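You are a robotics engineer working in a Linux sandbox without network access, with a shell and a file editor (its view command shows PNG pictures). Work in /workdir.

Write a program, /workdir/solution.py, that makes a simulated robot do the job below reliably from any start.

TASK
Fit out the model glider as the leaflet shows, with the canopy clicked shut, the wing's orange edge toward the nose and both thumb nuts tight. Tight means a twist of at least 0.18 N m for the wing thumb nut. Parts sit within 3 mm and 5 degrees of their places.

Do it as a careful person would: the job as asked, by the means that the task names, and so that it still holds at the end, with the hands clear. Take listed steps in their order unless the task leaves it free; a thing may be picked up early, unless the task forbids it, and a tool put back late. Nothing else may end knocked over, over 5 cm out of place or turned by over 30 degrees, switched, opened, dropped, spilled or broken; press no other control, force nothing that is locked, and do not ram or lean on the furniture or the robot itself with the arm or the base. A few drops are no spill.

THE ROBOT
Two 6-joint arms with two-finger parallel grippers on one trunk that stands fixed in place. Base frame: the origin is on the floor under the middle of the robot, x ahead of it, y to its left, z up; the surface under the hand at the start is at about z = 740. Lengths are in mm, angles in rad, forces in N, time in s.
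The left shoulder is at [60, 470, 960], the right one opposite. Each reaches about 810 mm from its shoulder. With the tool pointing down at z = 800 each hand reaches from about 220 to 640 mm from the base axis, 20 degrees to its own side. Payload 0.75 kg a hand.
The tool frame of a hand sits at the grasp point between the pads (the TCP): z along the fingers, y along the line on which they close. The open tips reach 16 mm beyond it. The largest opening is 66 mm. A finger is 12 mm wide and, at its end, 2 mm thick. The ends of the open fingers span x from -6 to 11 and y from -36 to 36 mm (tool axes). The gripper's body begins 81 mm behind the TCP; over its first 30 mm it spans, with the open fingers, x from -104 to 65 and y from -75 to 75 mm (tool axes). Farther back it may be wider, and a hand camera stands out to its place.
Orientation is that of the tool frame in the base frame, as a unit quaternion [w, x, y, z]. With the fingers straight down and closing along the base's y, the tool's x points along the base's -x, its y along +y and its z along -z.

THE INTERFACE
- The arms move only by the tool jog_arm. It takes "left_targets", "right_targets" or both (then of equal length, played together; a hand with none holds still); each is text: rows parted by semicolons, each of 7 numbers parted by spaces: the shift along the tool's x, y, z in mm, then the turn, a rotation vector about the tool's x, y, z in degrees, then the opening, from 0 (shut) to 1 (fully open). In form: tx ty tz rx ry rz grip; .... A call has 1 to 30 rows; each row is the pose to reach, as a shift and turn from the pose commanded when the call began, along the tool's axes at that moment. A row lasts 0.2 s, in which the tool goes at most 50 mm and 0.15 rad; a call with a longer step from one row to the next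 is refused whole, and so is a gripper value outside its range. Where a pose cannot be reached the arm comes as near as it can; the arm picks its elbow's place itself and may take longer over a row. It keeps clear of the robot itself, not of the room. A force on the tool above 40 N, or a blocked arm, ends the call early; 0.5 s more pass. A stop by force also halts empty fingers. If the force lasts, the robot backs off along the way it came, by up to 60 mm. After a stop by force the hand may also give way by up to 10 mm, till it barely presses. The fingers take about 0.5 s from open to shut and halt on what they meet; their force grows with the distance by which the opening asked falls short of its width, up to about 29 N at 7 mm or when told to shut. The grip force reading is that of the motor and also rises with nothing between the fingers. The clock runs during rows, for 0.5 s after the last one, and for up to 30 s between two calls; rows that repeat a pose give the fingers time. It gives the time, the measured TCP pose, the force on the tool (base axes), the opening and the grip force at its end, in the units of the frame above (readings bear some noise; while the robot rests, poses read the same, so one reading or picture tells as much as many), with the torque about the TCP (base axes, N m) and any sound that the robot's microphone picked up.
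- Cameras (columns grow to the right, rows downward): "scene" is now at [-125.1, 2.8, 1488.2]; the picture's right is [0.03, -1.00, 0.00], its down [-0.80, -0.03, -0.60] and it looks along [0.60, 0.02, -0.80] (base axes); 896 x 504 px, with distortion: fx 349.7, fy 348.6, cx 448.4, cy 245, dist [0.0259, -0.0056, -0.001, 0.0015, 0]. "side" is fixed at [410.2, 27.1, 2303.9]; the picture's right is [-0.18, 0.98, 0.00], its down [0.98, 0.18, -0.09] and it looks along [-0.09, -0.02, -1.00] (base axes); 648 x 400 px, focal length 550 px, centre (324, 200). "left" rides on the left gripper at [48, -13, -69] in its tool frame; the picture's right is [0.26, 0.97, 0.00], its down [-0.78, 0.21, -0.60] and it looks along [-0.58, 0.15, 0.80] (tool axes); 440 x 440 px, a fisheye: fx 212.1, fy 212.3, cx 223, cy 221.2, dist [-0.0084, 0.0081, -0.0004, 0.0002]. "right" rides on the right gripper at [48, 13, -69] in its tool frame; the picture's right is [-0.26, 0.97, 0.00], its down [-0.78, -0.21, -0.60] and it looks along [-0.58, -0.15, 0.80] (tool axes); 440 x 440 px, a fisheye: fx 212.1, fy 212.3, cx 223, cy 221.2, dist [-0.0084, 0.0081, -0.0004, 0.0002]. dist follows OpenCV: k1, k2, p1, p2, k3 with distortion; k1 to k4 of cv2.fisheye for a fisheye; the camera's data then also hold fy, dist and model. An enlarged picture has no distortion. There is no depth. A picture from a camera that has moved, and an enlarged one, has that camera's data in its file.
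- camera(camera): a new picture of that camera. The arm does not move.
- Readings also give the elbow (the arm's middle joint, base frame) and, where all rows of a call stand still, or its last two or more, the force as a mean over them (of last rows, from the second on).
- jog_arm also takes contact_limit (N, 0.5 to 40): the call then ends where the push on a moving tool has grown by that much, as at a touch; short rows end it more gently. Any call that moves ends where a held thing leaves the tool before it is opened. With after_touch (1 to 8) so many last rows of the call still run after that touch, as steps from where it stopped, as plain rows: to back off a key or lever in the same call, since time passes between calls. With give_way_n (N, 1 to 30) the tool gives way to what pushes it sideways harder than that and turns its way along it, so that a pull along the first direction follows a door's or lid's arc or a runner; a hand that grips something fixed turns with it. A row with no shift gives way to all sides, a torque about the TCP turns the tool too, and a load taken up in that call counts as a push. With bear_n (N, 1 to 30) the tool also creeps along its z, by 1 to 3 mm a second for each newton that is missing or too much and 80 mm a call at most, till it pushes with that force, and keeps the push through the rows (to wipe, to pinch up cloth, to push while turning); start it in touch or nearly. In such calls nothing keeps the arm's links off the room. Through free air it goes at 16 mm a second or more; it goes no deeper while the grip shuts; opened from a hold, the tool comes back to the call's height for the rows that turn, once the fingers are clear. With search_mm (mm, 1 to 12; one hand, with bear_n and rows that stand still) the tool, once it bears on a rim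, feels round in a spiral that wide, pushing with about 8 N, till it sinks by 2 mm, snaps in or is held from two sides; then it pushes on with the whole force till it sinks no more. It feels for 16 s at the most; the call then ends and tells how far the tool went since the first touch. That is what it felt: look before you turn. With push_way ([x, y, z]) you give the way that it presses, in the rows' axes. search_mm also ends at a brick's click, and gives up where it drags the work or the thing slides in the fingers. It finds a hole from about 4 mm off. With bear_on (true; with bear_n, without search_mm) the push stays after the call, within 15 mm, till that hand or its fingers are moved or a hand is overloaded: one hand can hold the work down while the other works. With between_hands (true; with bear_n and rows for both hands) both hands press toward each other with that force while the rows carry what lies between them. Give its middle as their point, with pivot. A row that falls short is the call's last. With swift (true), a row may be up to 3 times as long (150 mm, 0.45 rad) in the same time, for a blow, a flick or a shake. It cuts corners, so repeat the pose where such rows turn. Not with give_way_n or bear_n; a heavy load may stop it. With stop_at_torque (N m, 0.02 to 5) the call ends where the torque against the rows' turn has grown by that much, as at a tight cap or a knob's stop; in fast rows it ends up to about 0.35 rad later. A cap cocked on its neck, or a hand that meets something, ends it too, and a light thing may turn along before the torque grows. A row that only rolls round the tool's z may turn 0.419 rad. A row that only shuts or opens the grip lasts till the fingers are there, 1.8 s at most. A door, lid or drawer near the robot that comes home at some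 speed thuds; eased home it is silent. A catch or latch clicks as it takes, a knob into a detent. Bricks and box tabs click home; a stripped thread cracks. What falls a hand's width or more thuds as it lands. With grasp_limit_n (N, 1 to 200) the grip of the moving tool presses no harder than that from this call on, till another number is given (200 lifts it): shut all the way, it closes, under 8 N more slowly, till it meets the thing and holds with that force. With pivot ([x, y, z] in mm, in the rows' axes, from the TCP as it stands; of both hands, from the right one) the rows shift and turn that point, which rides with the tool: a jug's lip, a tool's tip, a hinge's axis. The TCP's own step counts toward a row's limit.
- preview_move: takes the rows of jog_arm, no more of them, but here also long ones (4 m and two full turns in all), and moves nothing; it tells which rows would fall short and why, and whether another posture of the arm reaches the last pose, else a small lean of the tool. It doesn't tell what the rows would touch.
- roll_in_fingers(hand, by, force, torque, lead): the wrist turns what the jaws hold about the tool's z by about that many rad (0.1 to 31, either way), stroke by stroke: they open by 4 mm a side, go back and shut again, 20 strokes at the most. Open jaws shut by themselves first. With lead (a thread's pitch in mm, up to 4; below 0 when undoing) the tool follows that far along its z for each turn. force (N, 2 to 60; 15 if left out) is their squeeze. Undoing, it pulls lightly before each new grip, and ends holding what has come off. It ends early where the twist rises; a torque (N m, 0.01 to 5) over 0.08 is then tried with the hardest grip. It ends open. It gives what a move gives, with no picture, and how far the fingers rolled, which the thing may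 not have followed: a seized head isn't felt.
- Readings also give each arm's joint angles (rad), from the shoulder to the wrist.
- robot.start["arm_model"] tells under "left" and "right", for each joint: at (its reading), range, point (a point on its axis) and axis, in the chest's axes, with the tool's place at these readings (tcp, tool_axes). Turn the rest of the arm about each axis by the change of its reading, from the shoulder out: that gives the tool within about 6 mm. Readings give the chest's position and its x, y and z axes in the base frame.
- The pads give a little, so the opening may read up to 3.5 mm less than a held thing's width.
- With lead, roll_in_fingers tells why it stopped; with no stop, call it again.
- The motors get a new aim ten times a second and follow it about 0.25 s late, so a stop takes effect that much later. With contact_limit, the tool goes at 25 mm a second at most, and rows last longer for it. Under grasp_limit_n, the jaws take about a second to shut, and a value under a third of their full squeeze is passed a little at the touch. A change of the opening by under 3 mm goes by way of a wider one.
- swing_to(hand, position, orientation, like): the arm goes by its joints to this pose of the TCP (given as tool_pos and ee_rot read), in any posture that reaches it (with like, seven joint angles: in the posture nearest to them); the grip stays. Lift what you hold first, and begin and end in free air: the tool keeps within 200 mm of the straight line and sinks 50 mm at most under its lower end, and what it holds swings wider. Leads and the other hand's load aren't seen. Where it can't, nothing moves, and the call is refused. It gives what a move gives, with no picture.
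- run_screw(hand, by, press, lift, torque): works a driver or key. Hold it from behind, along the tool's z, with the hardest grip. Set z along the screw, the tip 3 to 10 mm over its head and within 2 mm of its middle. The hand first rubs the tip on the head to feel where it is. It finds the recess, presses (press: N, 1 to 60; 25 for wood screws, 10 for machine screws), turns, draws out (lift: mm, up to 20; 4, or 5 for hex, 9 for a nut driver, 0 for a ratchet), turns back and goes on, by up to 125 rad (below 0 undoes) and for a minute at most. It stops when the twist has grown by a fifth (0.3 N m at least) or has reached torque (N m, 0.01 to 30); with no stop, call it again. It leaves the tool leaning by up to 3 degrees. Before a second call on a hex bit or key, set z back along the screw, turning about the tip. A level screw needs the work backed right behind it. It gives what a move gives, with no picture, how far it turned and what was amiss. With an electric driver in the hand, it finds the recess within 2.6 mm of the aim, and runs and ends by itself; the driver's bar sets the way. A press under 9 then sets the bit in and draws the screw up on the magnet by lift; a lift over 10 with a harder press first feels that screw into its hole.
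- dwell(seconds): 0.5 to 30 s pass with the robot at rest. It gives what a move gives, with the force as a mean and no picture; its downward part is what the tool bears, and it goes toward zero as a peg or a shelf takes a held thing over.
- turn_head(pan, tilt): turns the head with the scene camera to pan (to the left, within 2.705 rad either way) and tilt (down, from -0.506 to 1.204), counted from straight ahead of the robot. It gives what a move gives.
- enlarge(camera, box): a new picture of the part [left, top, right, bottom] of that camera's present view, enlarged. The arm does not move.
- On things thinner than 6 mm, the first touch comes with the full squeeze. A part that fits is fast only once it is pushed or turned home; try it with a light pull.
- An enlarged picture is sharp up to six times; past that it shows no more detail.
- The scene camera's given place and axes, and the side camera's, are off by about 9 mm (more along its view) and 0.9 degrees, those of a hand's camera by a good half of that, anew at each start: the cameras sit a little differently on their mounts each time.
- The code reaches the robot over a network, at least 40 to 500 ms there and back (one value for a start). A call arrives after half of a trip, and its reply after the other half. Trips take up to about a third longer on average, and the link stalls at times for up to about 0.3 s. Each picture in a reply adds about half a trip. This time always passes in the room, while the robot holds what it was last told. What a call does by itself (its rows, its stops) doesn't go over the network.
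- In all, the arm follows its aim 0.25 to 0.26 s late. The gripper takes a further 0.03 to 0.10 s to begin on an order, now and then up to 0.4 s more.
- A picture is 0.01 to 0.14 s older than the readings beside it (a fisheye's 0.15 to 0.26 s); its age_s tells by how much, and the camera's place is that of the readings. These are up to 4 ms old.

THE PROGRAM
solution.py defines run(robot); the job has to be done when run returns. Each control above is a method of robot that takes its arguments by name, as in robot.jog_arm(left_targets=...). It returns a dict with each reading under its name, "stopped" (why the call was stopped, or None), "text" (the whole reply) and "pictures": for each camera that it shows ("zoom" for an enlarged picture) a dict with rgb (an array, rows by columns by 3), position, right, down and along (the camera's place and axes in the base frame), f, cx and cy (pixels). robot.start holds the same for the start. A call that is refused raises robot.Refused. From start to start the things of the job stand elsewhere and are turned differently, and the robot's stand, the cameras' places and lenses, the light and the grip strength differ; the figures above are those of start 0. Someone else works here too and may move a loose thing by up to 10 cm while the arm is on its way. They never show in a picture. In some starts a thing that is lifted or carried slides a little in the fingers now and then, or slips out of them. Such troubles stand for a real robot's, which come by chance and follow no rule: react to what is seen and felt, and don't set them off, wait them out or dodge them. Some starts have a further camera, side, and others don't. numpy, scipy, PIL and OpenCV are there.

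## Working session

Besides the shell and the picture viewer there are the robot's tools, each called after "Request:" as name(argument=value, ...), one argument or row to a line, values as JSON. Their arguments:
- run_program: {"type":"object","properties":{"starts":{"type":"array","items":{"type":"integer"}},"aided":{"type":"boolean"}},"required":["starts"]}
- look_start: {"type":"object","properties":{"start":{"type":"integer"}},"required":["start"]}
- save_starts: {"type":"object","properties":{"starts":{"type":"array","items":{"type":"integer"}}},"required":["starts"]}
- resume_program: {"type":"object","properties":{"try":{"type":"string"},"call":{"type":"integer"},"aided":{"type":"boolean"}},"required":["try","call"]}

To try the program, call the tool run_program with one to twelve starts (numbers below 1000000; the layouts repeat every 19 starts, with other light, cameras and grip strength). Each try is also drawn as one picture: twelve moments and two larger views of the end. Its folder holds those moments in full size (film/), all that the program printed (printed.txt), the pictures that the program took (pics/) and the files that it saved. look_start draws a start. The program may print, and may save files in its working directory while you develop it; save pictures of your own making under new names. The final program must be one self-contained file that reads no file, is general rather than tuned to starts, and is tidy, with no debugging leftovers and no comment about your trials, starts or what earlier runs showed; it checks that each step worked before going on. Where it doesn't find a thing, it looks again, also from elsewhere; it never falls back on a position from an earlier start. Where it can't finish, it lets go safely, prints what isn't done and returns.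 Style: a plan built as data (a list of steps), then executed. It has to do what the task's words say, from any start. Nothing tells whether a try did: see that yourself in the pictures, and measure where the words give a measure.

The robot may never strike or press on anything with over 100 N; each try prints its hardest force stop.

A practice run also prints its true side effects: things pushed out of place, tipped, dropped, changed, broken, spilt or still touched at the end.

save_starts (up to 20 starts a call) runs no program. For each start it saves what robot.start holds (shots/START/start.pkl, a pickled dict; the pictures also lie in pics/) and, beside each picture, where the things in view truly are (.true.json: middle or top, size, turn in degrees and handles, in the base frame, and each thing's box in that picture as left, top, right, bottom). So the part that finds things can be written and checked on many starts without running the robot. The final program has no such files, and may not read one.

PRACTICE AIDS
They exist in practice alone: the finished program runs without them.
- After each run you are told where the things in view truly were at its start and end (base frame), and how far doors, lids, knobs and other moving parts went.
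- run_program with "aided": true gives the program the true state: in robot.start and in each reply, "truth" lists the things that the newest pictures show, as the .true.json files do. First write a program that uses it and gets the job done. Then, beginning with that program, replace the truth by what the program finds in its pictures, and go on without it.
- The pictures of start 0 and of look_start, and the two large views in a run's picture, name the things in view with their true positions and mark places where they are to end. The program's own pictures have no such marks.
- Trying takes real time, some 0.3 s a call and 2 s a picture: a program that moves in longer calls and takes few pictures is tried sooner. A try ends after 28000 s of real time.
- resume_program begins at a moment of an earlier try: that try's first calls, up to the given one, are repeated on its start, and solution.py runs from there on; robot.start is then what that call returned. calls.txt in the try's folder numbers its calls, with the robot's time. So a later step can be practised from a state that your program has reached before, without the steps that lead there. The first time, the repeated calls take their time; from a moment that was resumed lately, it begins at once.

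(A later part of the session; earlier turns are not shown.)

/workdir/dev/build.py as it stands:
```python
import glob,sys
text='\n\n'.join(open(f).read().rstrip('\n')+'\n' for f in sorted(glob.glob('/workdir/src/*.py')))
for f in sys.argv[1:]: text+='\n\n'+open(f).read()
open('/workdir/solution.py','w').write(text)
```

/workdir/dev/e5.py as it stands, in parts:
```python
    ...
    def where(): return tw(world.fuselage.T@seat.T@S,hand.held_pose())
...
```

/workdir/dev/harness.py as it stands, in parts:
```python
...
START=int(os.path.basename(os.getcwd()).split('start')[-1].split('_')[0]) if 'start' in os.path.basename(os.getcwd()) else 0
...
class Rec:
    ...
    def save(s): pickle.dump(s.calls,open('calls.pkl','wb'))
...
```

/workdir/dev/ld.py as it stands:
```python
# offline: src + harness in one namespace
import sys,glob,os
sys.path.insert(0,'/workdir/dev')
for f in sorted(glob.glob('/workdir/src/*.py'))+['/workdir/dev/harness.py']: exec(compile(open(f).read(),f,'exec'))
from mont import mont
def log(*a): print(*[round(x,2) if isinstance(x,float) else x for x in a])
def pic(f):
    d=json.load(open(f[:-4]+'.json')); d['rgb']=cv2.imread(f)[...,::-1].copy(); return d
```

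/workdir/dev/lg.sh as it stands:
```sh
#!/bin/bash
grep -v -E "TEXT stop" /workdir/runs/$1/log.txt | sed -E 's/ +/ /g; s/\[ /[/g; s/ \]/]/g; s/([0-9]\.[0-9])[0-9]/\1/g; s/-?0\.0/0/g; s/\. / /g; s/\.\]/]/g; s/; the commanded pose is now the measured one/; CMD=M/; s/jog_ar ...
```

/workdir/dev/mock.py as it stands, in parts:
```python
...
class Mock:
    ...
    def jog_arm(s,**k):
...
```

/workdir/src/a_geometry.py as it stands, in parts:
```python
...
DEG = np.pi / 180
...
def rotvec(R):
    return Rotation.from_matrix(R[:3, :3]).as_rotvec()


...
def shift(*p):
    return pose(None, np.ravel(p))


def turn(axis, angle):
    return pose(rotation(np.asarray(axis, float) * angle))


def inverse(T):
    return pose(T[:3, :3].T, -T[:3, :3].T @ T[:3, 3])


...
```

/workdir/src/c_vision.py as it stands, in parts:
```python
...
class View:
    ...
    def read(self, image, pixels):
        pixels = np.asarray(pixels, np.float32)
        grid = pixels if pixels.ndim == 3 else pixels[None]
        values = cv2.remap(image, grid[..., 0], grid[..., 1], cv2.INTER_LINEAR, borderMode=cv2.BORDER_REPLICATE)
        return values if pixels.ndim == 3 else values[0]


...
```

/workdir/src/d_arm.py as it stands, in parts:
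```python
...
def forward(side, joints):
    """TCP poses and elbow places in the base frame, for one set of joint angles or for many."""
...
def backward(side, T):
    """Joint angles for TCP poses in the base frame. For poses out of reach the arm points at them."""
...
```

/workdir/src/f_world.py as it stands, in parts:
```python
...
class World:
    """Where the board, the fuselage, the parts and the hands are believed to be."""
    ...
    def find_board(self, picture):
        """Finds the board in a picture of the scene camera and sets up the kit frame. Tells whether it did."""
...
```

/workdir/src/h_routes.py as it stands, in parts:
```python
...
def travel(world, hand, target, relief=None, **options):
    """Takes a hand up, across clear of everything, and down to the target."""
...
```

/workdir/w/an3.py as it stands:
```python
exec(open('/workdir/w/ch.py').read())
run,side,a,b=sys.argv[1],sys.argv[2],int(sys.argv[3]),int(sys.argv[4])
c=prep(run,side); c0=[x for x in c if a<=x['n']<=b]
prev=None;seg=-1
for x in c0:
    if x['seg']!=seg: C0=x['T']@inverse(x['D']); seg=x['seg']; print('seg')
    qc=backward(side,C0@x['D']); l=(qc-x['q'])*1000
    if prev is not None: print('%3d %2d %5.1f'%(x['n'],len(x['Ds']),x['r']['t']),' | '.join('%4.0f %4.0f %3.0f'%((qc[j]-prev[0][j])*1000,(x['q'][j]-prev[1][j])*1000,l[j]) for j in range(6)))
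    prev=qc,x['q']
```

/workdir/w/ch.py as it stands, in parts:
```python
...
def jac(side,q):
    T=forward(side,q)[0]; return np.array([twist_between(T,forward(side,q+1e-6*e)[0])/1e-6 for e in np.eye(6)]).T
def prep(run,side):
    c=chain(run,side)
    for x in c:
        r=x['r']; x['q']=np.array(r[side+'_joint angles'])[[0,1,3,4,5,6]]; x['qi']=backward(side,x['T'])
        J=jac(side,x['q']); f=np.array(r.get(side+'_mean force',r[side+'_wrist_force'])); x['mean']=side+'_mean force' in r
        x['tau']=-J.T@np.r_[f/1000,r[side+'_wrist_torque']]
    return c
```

View /workdir/w/m.png

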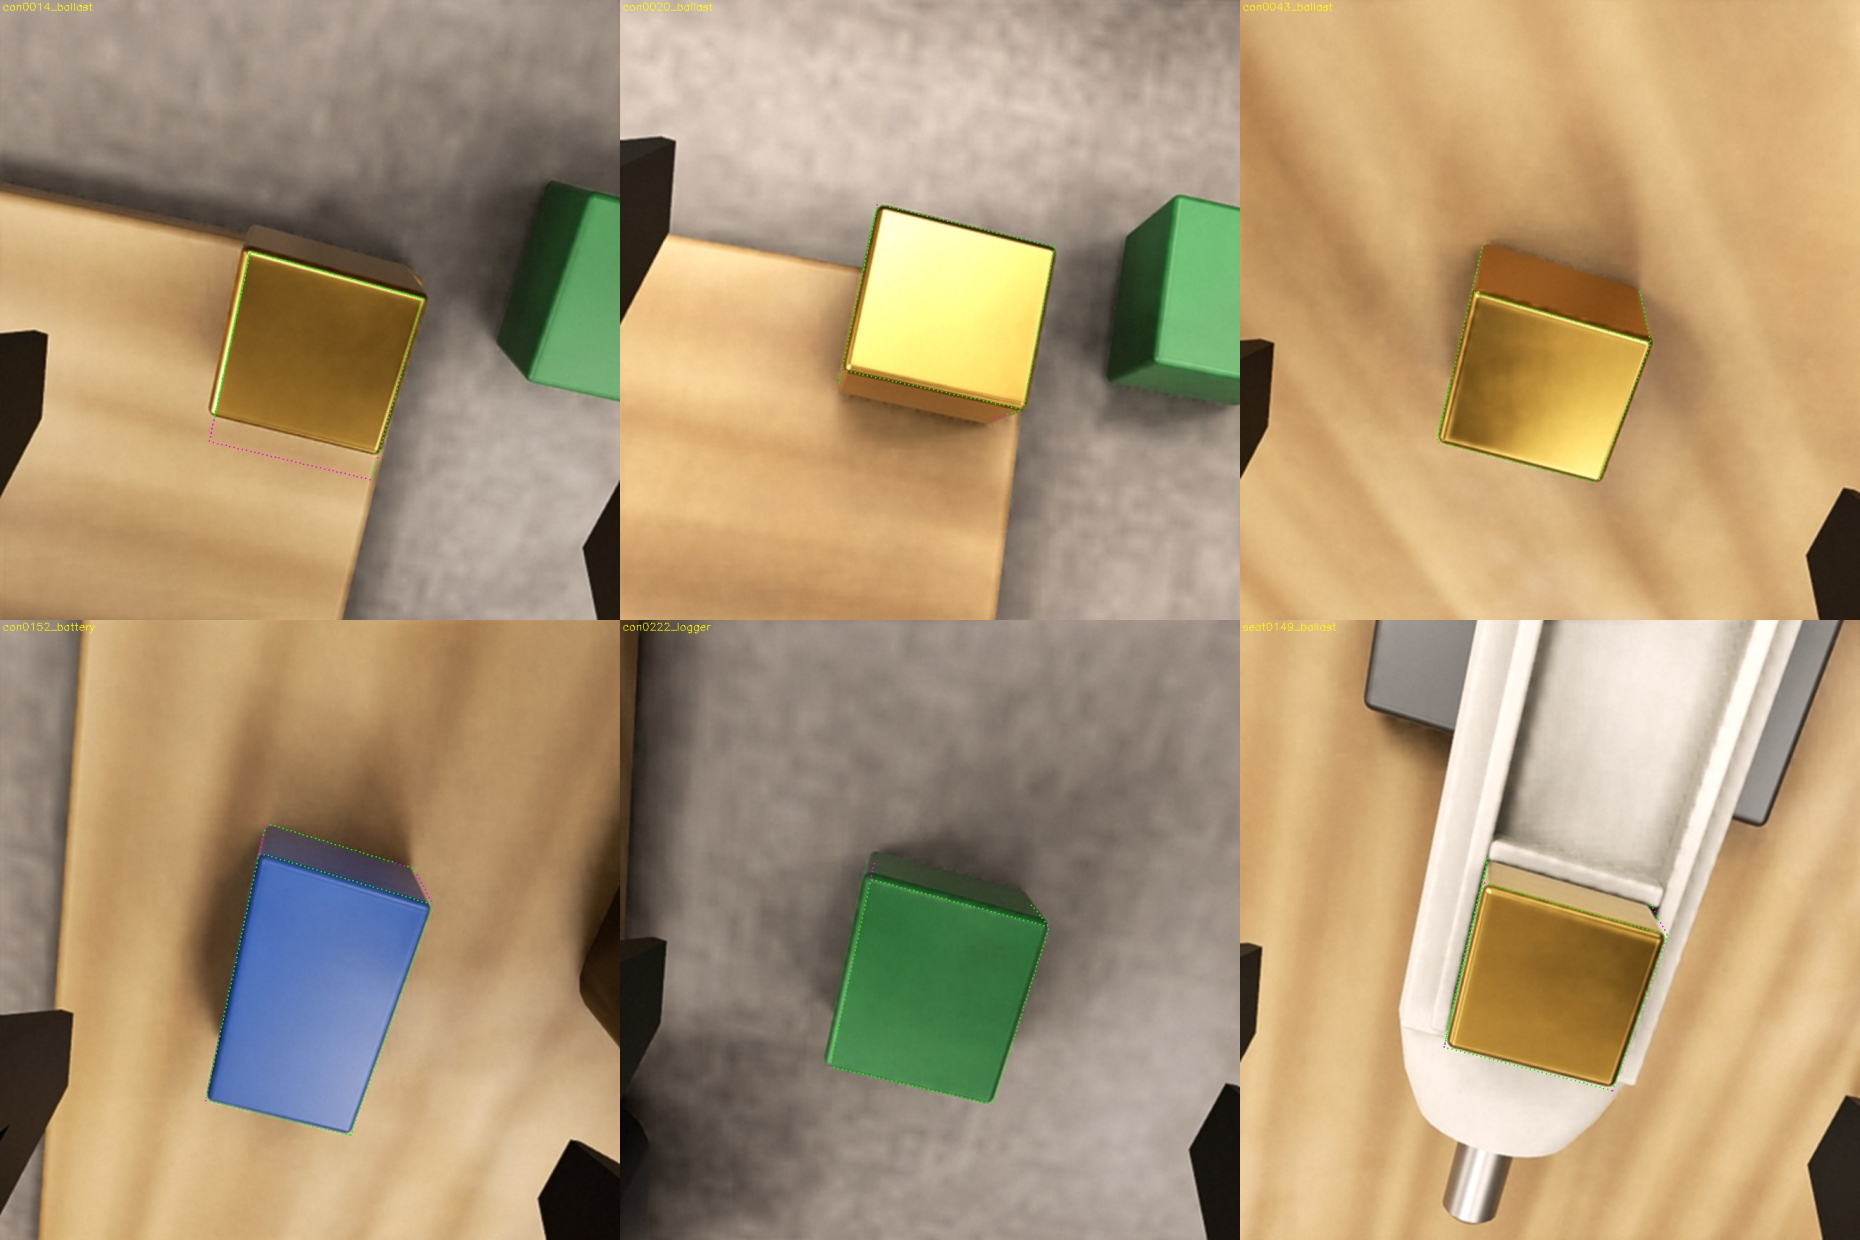

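```bash
cd /workdir; cat > dev/e8.py <<'EOF'
def run(robot):
    robot=Rec(robot); world=World(robot); world.find_board(robot.start['pictures']['scene'])
    L,R=world.hands.values(); rnd=np.random.default_rng(START)
    travel(world,L,shift(0,130,150)@turn(Z,-90*DEG)@turn(Y,np.pi),rest=1)
    travel(world,R,shift(0,-150,150)@turn(Z,20*DEG)@turn(Y,np.pi-8*DEG),rest=1)
    q0={h:backward(h.side,h.aim) for h in (L,R)}; off={h:np.zeros(6) for h in (L,R)}
    size=np.array([18,30,24,14,14,16])/1000
    for i in range(130):
        k={}; n=rnd.integers(1,4); still=rnd.random()<0.25
        for h in (L,R):
            if not still:
                d=rnd.uniform(-1,1,6)*size*(rnd.random(6)<0.55)
                off[h]=np.where(np.abs(off[h]+d)>1.3*size,off[h]-d,off[h]+d)
            T=forward(h.side,q0[h]+off[h])[0]; D=inverse(h.aim)@T; h.aim=T
            k[h.side+'_targets']='; '.join([' '.join('%.3f'%v for v in np.r_[D[:3,3],rotvec(D)/DEG,1])]*(1 if still else n))
        robot.jog_arm(**k); robot.calls[-1][2]['off']={h.side:off[h] for h in off}
    robot.save()
EOF
python3 dev/build.py dev/harness.py dev/e8.py
```

```text
(no output)
```

Request:
run_program(
  starts=[0,8,3],
)

```text
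start 0: the program ran to its end; ended at 145 s after 132 calls; force stops 0; side effects: none; picture: runs/012_start0/film.png
truly, at the start (base frame, mm): glider fuselage middle [405.0, -37.0, 801.0], turned -90.0 degrees; nose ballast middle [270.0, 368.0, 764.0], turned -4.0 degrees; model battery middle [305.0, 275.0, 764.0], turned -90.0 degrees; flight logger middle [257.0, 415.0, 752.0], turned -2.0 degrees; glider wing middle [295.0, -45.0, 766.0], turned 0.0 degrees; wingtip sensor middle [537.0, -527.0, 748.0], turned -58.0 degrees; wingtip sensor middle [338.0, -345.0, 770.0], turned 101.0 degrees; tailplane middle [435.0, -315.0, 766.0], turned -90.0 degrees; tail fin middle [470.0, -418.0, 789.0], turned -90.0 degrees; glider nose middle [485.0, 303.0, 786.0], turned 89.0 degrees; canopy middle [372.0, 337.0, 768.0], turned 92.0 degrees; wing thumb nut middle [328.0, -530.0, 747.0], turned -116.0 degrees; wing thumb nut middle [561.0, -388.0, 747.0], turned 29.0 degrees; glider kit board middle [395.0, -45.0, 771.0], turned -90.0 degrees; glider leaflet middle [726.0, -30.0, 873.0], turned -92.0 degrees
truly, at the end (base frame, mm): glider fuselage middle [405.0, -37.0, 801.0], turned -90.0 degrees; nose ballast middle [270.0, 368.0, 764.0], turned -4.0 degrees; model battery middle [305.0, 275.0, 764.0], turned -90.0 degrees; flight logger middle [257.0, 415.0, 752.0], turned -2.0 degrees; glider wing middle [295.0, -45.0, 766.0], turned 0.0 degrees; wingtip sensor middle [537.0, -527.0, 748.0], turned -58.0 degrees; wingtip sensor middle [338.0, -345.0, 770.0], turned 101.0 degrees; tailplane middle [435.0, -315.0, 766.0], turned -90.0 degrees; tail fin middle [470.0, -418.0, 789.0], turned -90.0 degrees; glider nose middle [485.0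, 303.0, 786.0], turned 89.0 degrees; canopy middle [372.0, 337.0, 768.0], turned 92.0 degrees; wing thumb nut middle [328.0, -530.0, 747.0], turned -116.0 degrees; wing thumb nut middle [561.0, -388.0, 747.0], turned 29.0 degrees; glider kit board middle [395.0, -45.0, 771.0], turned -90.0 degrees; glider leaflet middle [726.0, -30.0, 873.0], turned -92.0 degrees

start 8: the program ran to its end; ended at 149 s after 132 calls; force stops 0; side effects: none; picture: runs/012_start8/film.png
truly, at the start (base frame, mm): glider fuselage middle [405.0, 13.0, 801.0], turned -90.0 degrees; nose ballast middle [264.0, 341.0, 764.0], turned 175.0 degrees; model battery middle [262.0, 422.0, 764.0], turned 100.0 degrees; flight logger middle [365.0, 359.0, 764.0], turned -100.0 degrees; glider wing middle [295.0, 5.0, 766.0], turned 0.0 degrees; wingtip sensor middle [319.0, -444.0, 758.0], turned -121.0 degrees; wingtip sensor middle [433.0, -391.0, 770.0], turned 149.0 degrees; tailplane middle [435.0, -265.0, 766.0], turned -90.0 degrees; tail fin middle [470.0, -368.0, 789.0], turned -90.0 degrees; glider nose middle [485.0, 353.0, 786.0], turned 89.0 degrees; canopy middle [391.0, 477.0, 756.0], turned -14.0 degrees; wing thumb nut middle [296.0, -281.0, 759.0], turned 169.0 degrees; wing thumb nut middle [405.0, -486.0, 747.0], turned 118.0 degrees; glider kit board middle [395.0, 5.0, 771.0], turned -90.0 degrees
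truly, at the end (base frame, mm): glider fuselage middle [405.0, 13.0, 801.0], turned -90.0 degrees; nose ballast middle [264.0, 341.0, 764.0], turned 175.0 degrees; model battery middle [262.0, 422.0, 764.0], turned 100.0 degrees; flight logger middle [365.0, 359.0, 764.0], turned -100.0 degrees; glider wing middle [295.0, 5.0, 766.0], turned 0.0 degrees; wingtip sensor middle [319.0, -444.0, 758.0], turned -121.0 degrees; wingtip sensor middle [433.0, -391.0, 770.0], turned 149.0 degrees; tailplane middle [435.0, -265.0, 766.0], turned -90.0 degrees; tail fin middle [470.0, -368.0, 789.0], turned -90.0 degrees; glider nose middle [485.0, 353.0, 786.0], turned 89.0 degrees; canopy middle [391.0, 477.0, 756.0], turned -14.0 degrees; wing thumb nut middle [296.0, -281.0, 759.0], turned 169.0 degrees; wing thumb nut middle [405.0, -486.0, 747.0], turned 118.0 degrees; glider kit board middle [395.0, 5.0, 771.0], turned -90.0 degrees; glider leaflet middle [727.0, 50.0, 873.0], turned -94.0 degrees

start 3: the program ran to its end; ended at 144 s after 132 calls; force stops 0; side effects: none; picture: runs/012_start3/film.png
truly, at the start (base frame, mm): glider fuselage middle [455.0, -87.0, 801.0], turned -90.0 degrees; nose ballast middle [447.0, 376.0, 752.0], turned 65.0 degrees; model battery middle [477.0, 289.0, 764.0], turned -156.0 degrees; flight logger middle [355.0, 150.0, 764.0], turned -90.0 degrees; glider wing middle [345.0, -95.0, 766.0], turned 0.0 degrees; wingtip sensor middle [397.0, -419.0, 770.0], turned -170.0 degrees; wingtip sensor middle [407.0, -514.0, 770.0], turned 143.0 degrees; tailplane middle [485.0, -365.0, 766.0], turned -90.0 degrees; tail fin middle [520.0, -468.0, 789.0], turned -90.0 degrees; glider nose middle [535.0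, 253.0, 786.0], turned 89.0 degrees; canopy middle [354.0, 305.0, 768.0], turned -23.0 degrees; wing thumb nut middle [450.0, -591.0, 747.0], turned 40.0 degrees; wing thumb nut middle [290.0, -289.0, 747.0], turned -9.0 degrees; glider kit board middle [445.0, -95.0, 771.0], turned -90.0 degrees
truly, at the end (base frame, mm): glider fuselage middle [455.0, -87.0, 801.0], turned -90.0 degrees; nose ballast middle [447.0, 376.0, 752.0], turned 65.0 degrees; model battery middle [477.0, 289.0, 764.0], turned -156.0 degrees; flight logger middle [355.0, 150.0, 764.0], turned -90.0 degrees; glider wing middle [345.0, -95.0, 766.0], turned 0.0 degrees; wingtip sensor middle [397.0, -419.0, 770.0], turned -170.0 degrees; wingtip sensor middle [407.0, -514.0, 770.0], turned 143.0 degrees; tailplane middle [485.0, -365.0, 766.0], turned -90.0 degrees; tail fin middle [520.0, -468.0, 789.0], turned -90.0 degrees; glider nose middle [535.0, 253.0, 786.0], turned 89.0 degrees; canopy middle [354.0, 305.0, 768.0], turned -23.0 degrees; wing thumb nut middle [450.0, -591.0, 747.0], turned 40.0 degrees; wing thumb nut middle [290.0, -289.0, 747.0], turned -9.0 degrees; glider kit board middle [445.0, -95.0, 771.0], turned -90.0 degrees; glider leaflet middle [784.0, -62.0, 873.0], turned -84.0 degrees
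```

```bash
cd /workdir; cat > w/an4.py <<'EOF'
exec(open('/workdir/w/ch.py').read())
from scipy.optimize import least_squares
for run in ('012_start0','012_start8','012_start3'):
  for side in('left','right'):
    c=[x for x in prep(run,side) if 'off' in x['k']]
    off=np.array([x['k']['off'][side] for x in c])*1000; q=np.array([x['q'] for x in c])*1000; q-=q.mean(0); n=np.array([len(x['Ds']) for x in c])
    print(run,side,'fk err',np.std([x['T'][:3,3]-forward(side,x['q'])[0][:3,3] for x in c],0),np.mean([x['T'][:3,3]-forward(side,x['q'])[0][:3,3] for x in c],0))
    s=''
    for j in range(6):
        # one-step prediction: q' = q + a*(excess beyond the band) + b*(lead inside)
        def pred(p):
            c0,F,a,b=p; lead=off[1:,j]-c0-q[:-1,j]; ex=lead-np.clip(lead,-F,F); return q[:-1,j]+a*ex+b*np.clip(lead,-F,F)
        r=min((least_squares(lambda p:pred(p)-q[1:,j],[off[:,j].mean(),F,1,0]) for F in(2,5,10)),key=lambda r:r.cost)
        lead=off[1:,j]-r.x[0]-q[:-1,j]; mv=np.abs(lead)>r.x[1]
        s+=' | F%4.1f a%4.2f b%4.2f e%3.1f/%3.1f'%(*r.x[1:],r.fun[mv].std(),r.fun[~mv].std())
    print(s)
EOF
python3 w/an4.py; python3 w/an3.py 012_start8 left 3 50
```

```text
012_start0 left fk err [0.24 0.26 0.38] [ 0.01 -0.05 -0.03]
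 | F 6.6 a1.14 b0.05 e1.6/0.6 | F13.3 a0.86 b0.01 e3.5/0.7 | F 9.6 a0.79 b0.30 e6.1/2.9 | F 3.2 a0.95 b0.29 e2.0/1.0 | F 7.1 a1.05 b0.68 e4.4/4.1 | F 5.0 a0.83 b0.13 e2.5/0.9
012_start0 right fk err [0.28 0.26 0.3 ] [ 0.09  0.03 -0.07]
 | F 5.4 a0.78 b0.06 e2.2/0.6 | F11.4 a0.91 b0.05 e2.7/0.9 | F11.3 a1.03 b0.17 e3.1/1.6 | F 4.5 a0.99 b0.52 e2.9/1.9 | F 1.1 a0.86 b-0.11 e3.0/1.8 | F10.9 a1.52 b0.44 e3.8/2.3
012_start8 left fk err [0.28 0.22 0.34] [ 0.05 -0.08 -0.04]
 | F 6.2 a1.10 b0.09 e1.6/0.6 | F15.2 a1.18 b0.05 e2.4/0.9 | F11.9 a1.41 b0.24 e4.0/2.0 | F 3.5 a1.01 b0.30 e2.3/1.3 | F 6.5 a1.46 b0.48 e3.2/2.8 | F 9.8 a1.11 b0.23 e2.6/1.4
012_start8 right fk err [0.25 0.27 0.35] [ 0.05  0.06 -0.03]
 | F 5.6 a1.13 b0.10 e1.9/0.6 | F12.8 a0.97 b0.04 e2.1/0.7 | F 7.5 a1.01 b0.14 e2.8/1.2 | F 4.5 a1.11 b0.40 e2.5/1.5 | F 4.1 a0.80 b0.55 e2.9/2.5 | F 6.7 a1.02 b0.22 e3.3/1.3
012_start3 left fk err [0.31 0.27 0.34] [ 0.03 -0.05 -0.09]
 | F 6.3 a1.08 b0.03 e1.6/0.4 | F27.8 a2.54 b0.28 e5.9/4.5 | F19.6 a1.06 b0.60 e18.8/15.5 | F 3.3 a1.06 b0.35 e1.9/1.4 | F 4.1 a0.93 b0.29 e11.0/8.4 | F 6.7 a0.87 b0.11 e2.7/0.9
012_start3 right fk err [0.27 0.25 0.33] [ 0.08  0.01 -0.07]
 | F 5.2 a1.05 b0.04 e1.3/0.4 | F11.0 a0.96 b0.02 e1.6/0.8 | F 8.0 a0.97 b0.09 e2.9/1.1 | F 4.7 a1.08 b0.44 e2.2/1.5 | F 4.5 a1.00 b0.45 e2.9/2.4 | F 9.4 a1.31 b0.26 e3.1/1.9
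seg
  4  1   9.8   -4   -2  -1 |    7    5   3 |   -2    1  -5 |    3    0   3 |   -0   -5   6 |    0   -1  -1
  5  3  11.1    7    0   6 |  -15    3 -15 |    6    0   1 |  -11   -7  -2 |    3    7   3 |   -1   -2   0
  6  1  12.1    0    0   6 |    0    0 -15 |    0    0   1 |    0    0  -2 |    0    0   3 |    0    0   0
  7  2  13.2    9    9   6 |  -11    0 -26 |  -10    0  -9 |    8    0   6 |    0    3  -0 |    4    0   4
  8  1  14.1    0    0   6 |    0   -1 -25 |    0    0  -9 |    0    0   6 |    0    0  -0 |    0    0   4
  9  3  15.5    0    0   6 |    0    0 -25 |    0    0  -9 |    0    0   6 |    0    0  -0 |    0    0   4
 10  2  16.6    0    0   6 |   16    0  -9 |    0   -1  -8 |  -12  -10   4 |   -0   -1   1 |  -10    0  -6
 11  3  17.9   -6    0  -0 |    0    0  -9 |  -19  -11 -15 |   -0    0   4 |    0    0   1 |   -0   -5  -1
 12  1  18.8    0    0  -0 |    0    0  -9 |    0   -2 -13 |    0    0   4 |    0    0   1 |    0    0  -1
 13  3  20.2   16    7   9 |    0    0  -9 |   -0   -1 -12 |   11   12   3 |    2    0   3 |   -0    0  -1
 14  2  21.3   -0    0   9 |    0    0  -9 |  -11   -7 -16 |    6    3   6 |    0    1   2 |    0   -2   1
 15  1  22.3    0    2   7 |    0    0  -9 |    0    0 -16 |    0    0   6 |    0    0   2 |    0    0   1
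 16  1  23.2    0    0   7 |    0    0  -9 |    0    0 -16 |    0    0   6 |    0    0   2 |    0    0   1
 17  1  24.1    0    0   7 |    0    0  -9 |    0    0 -16 |    0    0   6 |    0    0   2 |    0    0   1
 18  1  25.1   -3    0   4 |    3    0  -5 |    0   -2 -14 |   -0    0   6 |    1   -1   4 |   -5   -2  -2
 19  2  26.2  -18  -14   0 |   -9    0 -15 |    2    0 -12 |  -10   -7   3 |    5   10  -0 |   11    2   6
 20  1  27.1   -3    0  -3 |   -0    0 -15 |    6    2  -9 |   -0   -1   4 |  -10  -14   4 |   -0    0   6
 21  1  28.0   -0   -2  -1 |    0    0 -15 |   -0    0  -9 |   -0    0   4 |   -2   -2   4 |    7    5   8
 22  3  29.4   -3   -3  -1 |   -0    0 -15 |    0    0  -9 |    8    7   5 |   -0    7  -3 |   -7    0   2
 23  1  30.3    7    0   6 |   19    3   1 |   11    8  -6 |    0    1   4 |    3   -5   5 |    6    0   8
 24  1  31.2    0    0   6 |    0    2  -1 |    0    0  -6 |    0    0   4 |    0    2   3 |    0    0   8
 25  1  32.1    0    0   6 |    0    0  -1 |    0    0  -6 |    0    0   4 |    0    0   3 |    0    0   8
 26  3  33.5    0    0   6 |    0    0  -1 |   -0    2  -8 |   -8   -8   4 |    0   -2   5 |   -0    2   6
 27  1  34.4    0    0   6 |    0    2  -3 |    0    0  -8 |    0    0   4 |    0    0   5 |    0    0   6
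 28  1  35.3    0    0   6 |   -0    0  -3 |    0    4 -12 |    0    0   4 |    4   -2  11 |    2    0   8
 29  1  36.4    0    0   6 |    2    0  -1 |   23    8   3 |    0    0   4 |   -0    9   2 |   -0    0   8
 30  1  37.4    0    0   6 |    6    8  -2 |    0    5  -2 |   -4   -2   2 |   -1    2  -1 |  -14   -2  -4
 31  2  38.5    6    3   9 |    0    0  -2 |   -0    9 -11 |    0    0   2 |   12    2   9 |   11    0   6
 32  3  39.8   12   11  11 |   -3    0  -5 |   -0   -2  -9 |    0    0   3 |    0    5   4 |   -5    0   1
 33  3  41.2   -7    1   3 |   -0    0  -5 |    0    0  -9 |   12    5  10 |   -7    0  -3 |   -8   -5  -2
 34  2  42.3   -5   -1  -1 |   -9    0 -14 |   -0    0  -9 |   -3    5   1 |    1   -4   2 |   10    0   8
 35  3  43.6    1   -2   2 |   11    0  -3 |    5    0  -5 |  -11   -8  -1 |   -0   -1   3 |   -0    2   6
 36  1  44.5    0    0   2 |    0    0  -3 |    0    0  -5 |    0    0  -1 |    0    0   3 |    0    0   6
 37  1  45.5  -13  -11  -0 |   -5    0  -8 |    0    0  -5 |   -0   -4   3 |   -0   -2   5 |   14    8  12
 38  3  46.8    0   -1   1 |  -29  -12 -25 |   -8   -1 -11 |   -0    0   3 |    0    5   1 |   11   18   5
 39  2  48.0    9    3   7 |    1   -2 -23 |  -10   -6 -16 |    0   -2   5 |    0   -2   3 |  -15   -5  -6
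 40  1  48.9    4    4   7 |  -29  -24 -27 |   17    0   1 |   14    9  10 |    0    0   3 |    1    0  -5
 41  2  50.0   -0    0   7 |    0   -4 -23 |   -0    4  -3 |   -4    2   3 |  -11   -5  -3 |   -0   -2  -3
 42  1  51.0   -0    1   6 |    3    0 -21 |  -17   -2 -17 |   -0    0   3 |  -10  -14   1 |    0   -2  -1
 43  3  52.3   -0    0   6 |    9    0 -12 |  -13  -22  -9 |   -0    0   3 |   -0    5  -4 |    0    0  -1
 44  1  53.3   -0    0   6 |   -1    0 -13 |   -0    0  -9 |   -9   -9   3 |    5    0   2 |   -2   -2  -0
 45  2  54.4    0    0   6 |   -4    0 -16 |    8    1  -2 |    7    5   5 |    3    0   5 |    3    0   3
 46  1  55.4    0    0   6 |    0    0 -16 |    0    0  -2 |    0    0   5 |    0    0   5 |    0    0   3
 47  1  56.3    0    0   6 |    0    0 -16 |    0    0  -2 |    0    0   5 |    0    0   5 |    0    0   3
 48  2  57.4    0    0   6 |   12    0  -4 |    0    2  -4 |    0   -1   6 |    3    4   4 |    7    2   8
 49  3  58.7    3    2   8 |  -20    0 -24 |  -11   -5 -10 |   -0    3   3 |    0    7  -2 |  -11   -2  -1
 50  1  59.7   -5    0   2 |   18    0  -6 |  -18   -9 -19 |    5    0   8 |   -0   -4   1 |    0   -1   0
```

```bash
cd /workdir; cat > w/an5.py <<'EOF'
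exec(open('/workdir/w/ch.py').read())
run,side=sys.argv[1:3]
c=[x for x in prep(run,side) if 'off' in x['k']]
off=np.array([x['k']['off'][side] for x in c])*1000; q=np.array([x['q'] for x in c])*1000; print(q.mean(0)); J=jac(side,q.mean(0)/1000); print(J/[[1000]]*np.array([1,1,1,1000,1000,1000])[:,None]); q-=q.mean(0); off-=off.mean(0)
for x,o,a in list(zip(c,off,q))[:int(sys.argv[3])]: print('%3d %d'%(x['n'],len(x['Ds'])),' | '.join('%4.0f %4.0f'%(o[j],a[j]) for j in (1,2,4)),'   ',' | '.join('%4.0f %4.0f'%(o[j],a[j]) for j in (0,3,5)), '  pitch err %4.0f'%((o-a)[[1,2,4]].sum()))
EOF
python3 w/an5.py 012_start3 left 60
```

```text
[ 866.33 1024.53  407.47   -1.94 1714.   -725.32]
[[-0.44 -0.03 -0.1  -0.15 -0.13  0.  ]
 [-0.38  0.04  0.12 -0.13  0.15  0.  ]
 [ 0.   -0.58 -0.3  -0.    0.    0.  ]
 [-0.    0.76  0.76 -0.64  0.76  0.  ]
 [ 0.    0.65  0.65  0.75  0.65 -0.  ]
 [-1.   -0.    0.   -0.14  0.    1.  ]]
  3 1   10  -14 |   -3   21 |    2   -5       -3    3 |    1   -1 |    1    2   pitch err    7
  4 1  -14  -14 |   -6    7 |    2   -2       -0    3 |    0   -1 |    1    2   pitch err  -10
  5 1  -14  -18 |   -6   21 |    2  -14       -0    3 |    0   -1 |    1    2   pitch err   -8
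  6 3  -14  -18 |   -6   15 |    2  -12       -5   -0 |   12   12 |    1    2   pitch err   -4
  7 2  -14  -20 |   -6   24 |    2  -18       -5   -0 |    4    7 |    8    2   pitch err   -5
  8 1  -14  -20 |   -6   24 |    2  -18       -5   -0 |    4    7 |    8    2   pitch err   -5
  9 1  -14  -18 |    4  -11 |    2   16        8   -0 |    4    4 |    8    4   pitch err    4
 10 1  -21  -16 |   23   19 |    2   -2        4    1 |    4    4 |    8    4   pitch err    3
 11 1  -21  -16 |   23   21 |    2   -2        4    1 |    4    4 |    8    4   pitch err    1
 12 2   -9   -9 |    3   -0 |    2    2        4    1 |    4    4 |    5    4   pitch err    4
 13 1   -9   -9 |    3    5 |    2    0        4    1 |    4    4 |    5    4   pitch err    1
 14 3   -9   -7 |   24   31 |  -12  -19       -8   -2 |    4    5 |   -9    2   pitch err   -1
 15 2   -9   -2 |   24  -14 |  -12   10        2   -2 |    8    5 |   -9   -3   pitch err   10
 16 1   -9    1 |    6  -18 |  -12    2       18   12 |   -3    2 |   -9   -6   pitch err    1
 17 1   -9    1 |    6  -18 |  -12    2       18   12 |   -3    2 |   -9   -6   pitch err    1
 18 3   -9    1 |    2  -18 |  -12    3       18   12 |   -3   -0 |   -9   -6   pitch err   -4
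 19 2  -26   -2 |    2  -27 |   -3   10       18   14 |   -3   -3 |    1   -5   pitch err   -8
 20 2  -26   -6 |    2  -20 |   -3    5       18   14 |    8    7 |    6   -5   pitch err   -6
 21 1  -26   -7 |    2  -18 |   -3    5       18   14 |    8    7 |    6   -5   pitch err   -7
 22 3  -12   -2 |  -22  -49 |    2   14       18   14 |    8    9 |    6    2   pitch err    4
 23 3  -12   -7 |  -17  -11 |    2   -2       18   14 |   14   12 |    1    2   pitch err   -8
 24 1    7   12 |  -32  -70 |    2   26       18   15 |    3    2 |   -8   -5   pitch err    9
 25 1    7   13 |  -32  -70 |    2   23       18   15 |    3    2 |   -8   -5   pitch err   11
 26 1   15   13 |  -32  -56 |   -2   10       10   15 |   -2    2 |   -8   -5   pitch err   14
 27 2  -11    6 |  -11  -32 |    6   21       -6   -2 |  -13  -10 |   -8   -5   pitch err  -11
 28 1  -18   -6 |  -11  -20 |   15   16       -6   -2 |  -13  -10 |   -8   -5   pitch err   -5
 29 1  -18   -6 |  -11  -18 |   15   16       -6   -2 |  -13  -10 |   -8   -5   pitch err   -7
 30 1    9   -6 |   -8  -13 |   15   14       -6   -2 |   -2   -1 |   -8   -6   pitch err   20
 31 1    2    8 |  -14  -35 |   15   26       10    7 |   -4   -5 |   -8   -5   pitch err    4
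 32 3    2    6 |  -20  -35 |   18   33        1    7 |  -13  -12 |  -16   -5   pitch err   -4
 33 1    2    6 |  -20  -23 |    5    9        1    7 |   -9  -12 |  -16  -12   pitch err   -5
 34 3   13    6 |  -20   -2 |   -5  -11        1    5 |   -3   -3 |   -1   -3   pitch err   -5
 35 1   11    6 |  -20  -11 |    5    3       13    7 |    6    5 |   -6   -3   pitch err   -2
 36 2   11    8 |    3   26 |   -1  -18        5    7 |   -2   -0 |   -6   -3   pitch err   -3
 37 1  -10    1 |   19   19 |  -10   -7        5    7 |   10    9 |   10   -1   pitch err  -14
 38 3  -10  -11 |   19   22 |   -1    3       -1    7 |   10    9 |   10    6   pitch err   -6
 39 3  -10  -13 |   25    5 |   -1   16       13    8 |   13   11 |   10    8   pitch err    7
 40 2  -10   -9 |   15   21 |    2   -2       18   15 |   13   11 |   10    9   pitch err   -4
 41 1  -10  -11 |   15   31 |    2   -9       18   15 |    3    7 |   10    9   pitch err   -5
 42 1  -10  -16 |   15   38 |    2   -9       12   15 |    3    5 |    6    9   pitch err   -7
 43 1  -10  -16 |   15   38 |    2   -9       12   15 |    3    5 |    6    9   pitch err   -7
 44 1  -10  -16 |   15   38 |    2   -9       12   15 |    3    5 |    6    9   pitch err   -7
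 45 1  -10  -16 |   15   42 |    6  -12        3   12 |   12   11 |    6    8   pitch err   -3
 46 3   -6  -14 |   24   10 |   -8    5        5   10 |   12   11 |   -6    1   pitch err    9
 47 1  -13  -13 |   12   33 |   -8  -23       -0    7 |   12   11 |  -12   -3   pitch err   -6
 48 1  -22  -16 |   -7   -7 |    5    7      -10   -6 |    8   11 |  -12   -6   pitch err   -8
 49 2  -23  -18 |   -7    1 |    5   -2      -10   -6 |    8    7 |    2   -6   pitch err   -6
 50 2  -23  -20 |   -2    1 |    5    3      -10   -6 |    8    7 |  -13   -6   pitch err   -4
 51 3  -16  -25 |   -2   -4 |    5    9      -10   -6 |    8    7 |  -13   -6   pitch err    8
 52 3    7    6 |   -2  -30 |    5   24      -20  -16 |   -3   -0 |  -11   -8   pitch err   10
 53 1    7    8 |   17    7 |    5    5      -20  -16 |  -16  -15 |  -17   -8   pitch err    9
 54 2   23   10 |    3    3 |   13   16       -5   -7 |  -16  -17 |   -3   -8   pitch err   10
 55 3   23   17 |    3  -16 |   13   30      -17   -9 |   -8  -10 |   -3   -8   pitch err    8
 56 1   47   27 |   24   36 |    1   -5      -22  -16 |   -0   -1 |   -3   -6   pitch err   15
 57 1   47   27 |   24   33 |   -3   -2       -8  -11 |   -0   -3 |   -0   -1   pitch err   10
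 58 1   21   22 |   24   43 |   -3  -11       -1   -6 |    6    4 |  -15   -5   pitch err  -13
 59 2   -4   12 |   10  -33 |    9   40       -1   -6 |    6    4 |  -19  -12   pitch err   -4
 60 1   16   10 |   10    1 |   -3    9       -7   -6 |    1   -0 |  -10  -12   pitch err    3
 61 3   16   10 |  -10   -6 |   -3    2        3   -2 |   -0   -0 |  -10  -12   pitch err   -2
 62 3   16   19 |  -10  -42 |  -16    9        3   -2 |   -5   -5 |  -10  -12   pitch err    5
```

```bash
cd /workdir; cat > w/an6.py <<'EOF'
exec(open('/workdir/w/ch.py').read())
for run in ('012_start0','012_start8','012_start3'):
  for side in('left','right'):
    c=[x for x in prep(run,side) if 'off' in x['k']]
    off=np.array([x['k']['off'][side] for x in c])*1000; q=np.array([x['q'] for x in c])*1000; qm=q.mean(0); q-=qm; off-=off.mean(0); n=np.array([len(x['Ds']) for x in c])
    print(run,side,qm.round())
    for j in (3,4,2):
        y=(q-off)[1:,j]
        sets={'prev':[(q-off)[:-1,j:j+1]],'dcmd':[np.diff(off,axis=0)],'leadnow':[np.delete((off-q)[1:],j,1)],'leadbefore':[off[1:]-q[:-1]],'dq':[np.diff(q,axis=0)],'off':[off[1:]]}
        s='  j%d std %.1f'%(j,y.std())
        for k,v in sets.items():
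            A=np.c_[np.hstack(v),np.ones(len(y))]; p=np.linalg.lstsq(A,y,rcond=None)[0]; s+=' %s %.1f'%(k,(y-A@p).std())
            if k=='leadnow': s+=str(p[:-1].round(2))
        print(s)
EOF
python3 w/an6.py
```

```text
012_start0 left [ 891.  671. 1080.   -3. 1415. -696.]
  j3 std 2.4 prev 2.1 dcmd 1.9 leadnow 2.2[-0.08  0.03 -0.01  0.01  0.08] leadbefore 1.7 dq 2.1 off 2.2
  j4 std 4.5 prev 4.2 dcmd 4.3 leadnow 3.7[ 0.08 -0.06  0.28  0.02 -0.09] leadbefore 4.0 dq 4.0 off 4.2
  j2 std 7.5 prev 5.8 dcmd 6.3 leadnow 6.4[ 0.04  0.07 -0.1   0.81 -0.01] leadbefore 4.5 dq 6.9 off 7.0
012_start0 right [ 669.  223. 1798.  -56. 1008.  369.]
  j3 std 2.8 prev 2.6 dcmd 2.5 leadnow 2.4[0.17 0.   0.08 0.07 0.23] leadbefore 2.3 dq 2.6 off 2.5
  j4 std 3.4 prev 2.8 dcmd 3.2 leadnow 3.2[ 0.07  0.01  0.1   0.14 -0.11] leadbefore 2.9 dq 3.2 off 3.2
  j2 std 6.5 prev 5.0 dcmd 5.2 leadnow 5.9[-0.07  0.19  0.48  0.34  0.18] leadbefore 2.9 dq 5.4 off 4.6
012_start8 left [ 772.  499. 1384.   -4. 1290. -784.]
  j3 std 2.4 prev 2.2 dcmd 2.1 leadnow 2.3[ 0.01 -0.05  0.04  0.21  0.11] leadbefore 1.9 dq 2.4 off 2.2
  j4 std 3.4 prev 3.1 dcmd 3.2 leadnow 3.1[-0.01 -0.09  0.12  0.4   0.01] leadbefore 3.0 dq 3.0 off 3.2
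  j2 std 5.4 prev 4.8 dcmd 4.3 leadnow 5.2[ 0.06  0.01  0.22  0.34 -0.14] leadbefore 3.3 dq 4.9 off 4.7
012_start8 right [ 776.  405. 1548.  -68. 1103.  456.]
  j3 std 2.6 prev 2.4 dcmd 2.3 leadnow 2.4[ 0.23 -0.07 -0.1  -0.02  0.08] leadbefore 2.1 dq 2.4 off 2.3
  j4 std 3.2 prev 2.8 dcmd 2.8 leadnow 2.9[ 0.02 -0.12  0.08 -0.03 -0.05] leadbefore 2.4 dq 3.0 off 2.9
  j2 std 4.8 prev 4.2 dcmd 3.6 leadnow 4.6[-0.23  0.07 -0.4   0.2  -0.08] leadbefore 2.7 dq 4.1 off 4.0
012_start3 left [ 866. 1025.  407.   -2. 1714. -725.]
  j3 std 2.2 prev 2.1 dcmd 1.9 leadnow 2.1[ 0.04 -0.06 -0.05 -0.04 -0.02] leadbefore 1.8 dq 2.1 off 1.9
  j4 std 11.0 prev 10.5 dcmd 10.6 leadnow 3.1[ 0.08  0.18  0.64 -0.08 -0.07] leadbefore 10.3 dq 8.9 off 10.2
  j2 std 17.8 prev 16.2 dcmd 17.5 leadnow 4.5[ 0.07  0.36 -0.24  1.4  -0.05] leadbefore 16.3 dq 15.2 off 16.3
012_start3 right [ 507.  284. 1706.  -35. 1032.  174.]
  j3 std 2.4 prev 2.3 dcmd 2.1 leadnow 2.4[ 0.02  0.02  0.   -0.02  0.07] leadbefore 2.0 dq 2.2 off 2.3
  j4 std 3.1 prev 2.5 dcmd 3.0 leadnow 3.1[-0.06 -0.01  0.05 -0.04  0.02] leadbefore 2.7 dq 3.0 off 3.0
  j2 std 6.4 prev 5.3 dcmd 4.9 leadnow 6.2[ 0.12 -0.15  0.01  0.18  0.11] leadbefore 3.2 dq 5.3 off 4.9
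```

```bash
cd /workdir; dev/lg.sh 011_start19 | grep -v -E "creep|look [lr] | grip 66" | awk '/===== nut1/,0' | cut -c1-200 | head -70
```

```text
[144 264] ===== nut1
[144 264] plan_route nut 19.5 right z [0.3 -0.3 -0.8] w 25.5 stage [-107.1 -166.9 12.9]
[147 274] confirm nut True (array([166 , -342.9, -4.6]), 'up', array([-0., 0., 1])) 0.8
[147 274] pick_up nut False gap 66.0 [1.5 0.6 3.2]
[147 274] plan_route nut 4.5 right z [0.2 0 -0.9] w 25.5 stage [-110 -160 0]
[150 280] confirm nut True (array([166 , -342.7, -4.5]), 'up', array([0., -0., 1])) 0.7
[159 295] grip 0 24.8 [169.5 -343.7 -5.2]
[160 297] pick_up nut True gap 24.8 [5 1.1 -5.1]
[165 308] grip 35.8 35.8 [-115.2 -163.6 4.3]
[167 312] set_down right
[167 312] plan_route nut 0.6 right z [0 -0 -1] w 25.5 stage None
[170 317] confirm nut True (array([-111.5, -160.4, 7.4]), 'up', array([0., 0., 1])) 0.7
[175 325] grip 0 24.8 [-113.7 -158.7 4.8]
[176 327] pick_up nut True gap 24.8 [0 -1.3 -5.4]
[176 327] roll at [0.8 0.8 0.8 0 1.4 -2.3] axis off [1.9 0 19.8]
[179 337] look [-4.5 0.7 30.5] rot [-0.2 0 0.7] F [-12.7 -14 -1.5]
[184 344] look [0.2 -2.1 20.6] rot [-0.1 1.1 0.2] F [-9.8 -9.5 -1.7]
[188 350] look [2.1 -0.1 18.5] rot [-0.2 0.4 0.1] F [-6.6 -8.7 0]
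[192 356] look [-1 -3.3 17.5] rot [-1.2 1.1 0] F [-2.6 -3.7 1.1]
[196 361] look [-1 -2.5 16.7] rot [-1.2 1.3 -0.1] F [2.6 3.1 1.3]
[198 366] advance False [2.1 1.4 13.6] rot [-1.3 0.3 -0.2] F [-12.3 -14.7 -0.3]
[199 366] look [2.5 -0.4 13.7] rot [-1.1 0.6 -0.2] F [-12.3 -14.7 -0.3]
[200 369] ROLL [3.2 1.6 13.4] F [4.6 5.2 4.2] twist 0.1 roll -1.2 gap 24.8
[201 371] ROLL [2.9 1.2 13.4] F [-2.9 -4.5 1.7] twist 0.1 roll -0.2 gap 24.8
[202 373] ROLL [1.6 0.9 12.8] F [-1.9 -3.7 1.6] twist 0 roll 0.7 gap 24.8
[203 375] ROLL [0.2 0.7 9.9] F [-2.2 -2.4 0.9] twist 0 roll 1.7 gap 24.8
[204 377] ROLL [0.2 1.3 8.7] F [7.1 6.8 3.2] twist 0.1 roll 2.7 gap 24.8
[205 377] look [1.0 0 8.8] rot [-0.4 1.4 73.5] F [7.1 6.8 3.2]
[206 380] push 7 [39.5 -2.3 100.3] [-4.7 -6.1 -3.1]
[206 380] PULL [-1.1 -0.1 10.3] F [-4.7 -6.1 -3.1] twist 0 roll 2.7 gap 24.8
[207 382] push 7 [40.1 -1.4 97.8] [7.3 7.7 2.2]
[207 382] BACK [-0.4 0.8 7.8] F [7.3 7.7 2.2] twist 0 roll 2.7 gap 24.8
[208 445] TEXT fingers rolled: 02
[208 445] TEXT strokes: 3
[208 445] RIF [3.6 -0.9 -1.8] F [-7.3 -7.4 0.3] twist 0 roll 3.0 gap 66.0
[209 479] STOPPED roll_in_fingers the arm has no room for the strokes
[209 479] TEXT fingers rolled: 02
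[209 479] TEXT strokes: 3
[209 479] RIF [1.7 2.6 1.6] F [-3.3 -3.3 0.3] twist 0 roll 3.0 gap 23.4
[210 480] grip 40 40.2 [42.6 -0.3 93.3]
[214 484] measure_seating nut 0.7 [0.2 -0.3 4.9] [0 0 0]
[215 490] wall 951.0 898.6 51.1
```

```bash
cd /workdir; dev/lg.sh 011_start27 | grep -v -E "creep|look [lr] | grip 66" | awk '/===== nut0/,/===== sensor/' | cut -c1-200 | tail -42
```

```text
[67 119] ===== nut0
[67 119] plan_route nut 0.8 right z [0 0 -1] w 25.5 stage None
[67 119] plan_route nut 4.9 right z [0 -0.3 -0.9] w 25.5 stage [-110 -160 0]
[70 128] confirm nut True (array([-99.2, -285.9, 7.4]), 'up', array([0., -0., 1])) 0.6
[76 139] grip 0 23.3 [-100.1 -286.9 5.3]
[77 141] pick_up nut True gap 23.3 [0.1 0.7 -5.5]
[77 141] roll at [0.9 0.8 0.8 0 1.4 -2.3] axis off [2.1 0 20.3]
[79 147] look [-4.0 0.7 24.2] rot [-0.4 -0.4 -0.3] F [-9.1 -13.8 -0.2]
[84 153] look [-2.2 0 19.4] rot [0 1.1 0] F [1.9 3.6 1.6]
[88 159] look [-1.3 -1.2 15.5] rot [-0.6 1.1 0.2] F [0.1 1.4 -0.4]
[92 164] look [-0.5 3.4 18.5] rot [0 0.1 0.2] F [1.6 2.3 1.1]
[96 170] look [-3.9 0.2 16.9] rot [-0.8 0.8 0] F [-4.7 -8 -1]
[97 173] advance False [4.4 3.4 17.5] rot [-0.2 -0.7 0.2] F [-0.3 -0.9 -0.6]
[98 173] look [2.5 4.1 17.0] rot [0 -0.8 0.2] F [-0.3 -0.9 -0.6]
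[99 176] ROLL [4.6 1.1 17.7] F [4.9 6.3 0.7] twist 0.1 roll -1.3 gap 23.1
[100 178] ROLL [1.9 0.8 16.0] F [3 3.9 -0.6] twist 0 roll -0.3 gap 23.1
[101 180] ROLL [0.2 3.7 18.4] F [5.9 8.3 1.6] twist 0.1 roll 0.6 gap 23.1
[102 182] ROLL [0.9 6.2 19.0] F [2.5 3.3 0.4] twist 0.1 roll 1.6 gap 23.1
[103 184] ROLL [2.1 6.0 16.7] F [-1.8 -4.1 -0.7] twist 0.1 roll 2.6 gap 23.1
[104 184] look [0 6.4 14.9] rot [0.5 -1.0 73.7] F [-1.8 -4.1 -0.7]
[105 188] push 7 [-18 2.2 116.8] [-4.1 -6.7 -1.7]
[105 188] PULL [2.0 7.7 22.9] F [-4.1 -6.7 -1.7] twist 0 roll 2.6 gap 23.1
[106 190] push 7 [-17.2 3.2 113.0] [4.6 6.4 1.9]
[106 190] BACK [2.8 8.8 19.0] F [4.6 6.4 1.9] twist 0.1 roll 2.6 gap 23.1
[107 206] STOPPED roll_in_fingers the grip shut on nothing
[107 206] TEXT fingers rolled: 0
[107 206] TEXT strokes: 0
[107 206] RIF [3.2 8.4 11.7] F [-0.7 -0.4 -0.6] twist 0 roll 3.0 gap 0
[108 207] grip 40 40 [-16.2 2.7 104.6]
[112 210] measure_seating nut 0 [0.2 -0.1 -0.5] [0.3 0.4 0]
[112 210] ===== sensor0
```

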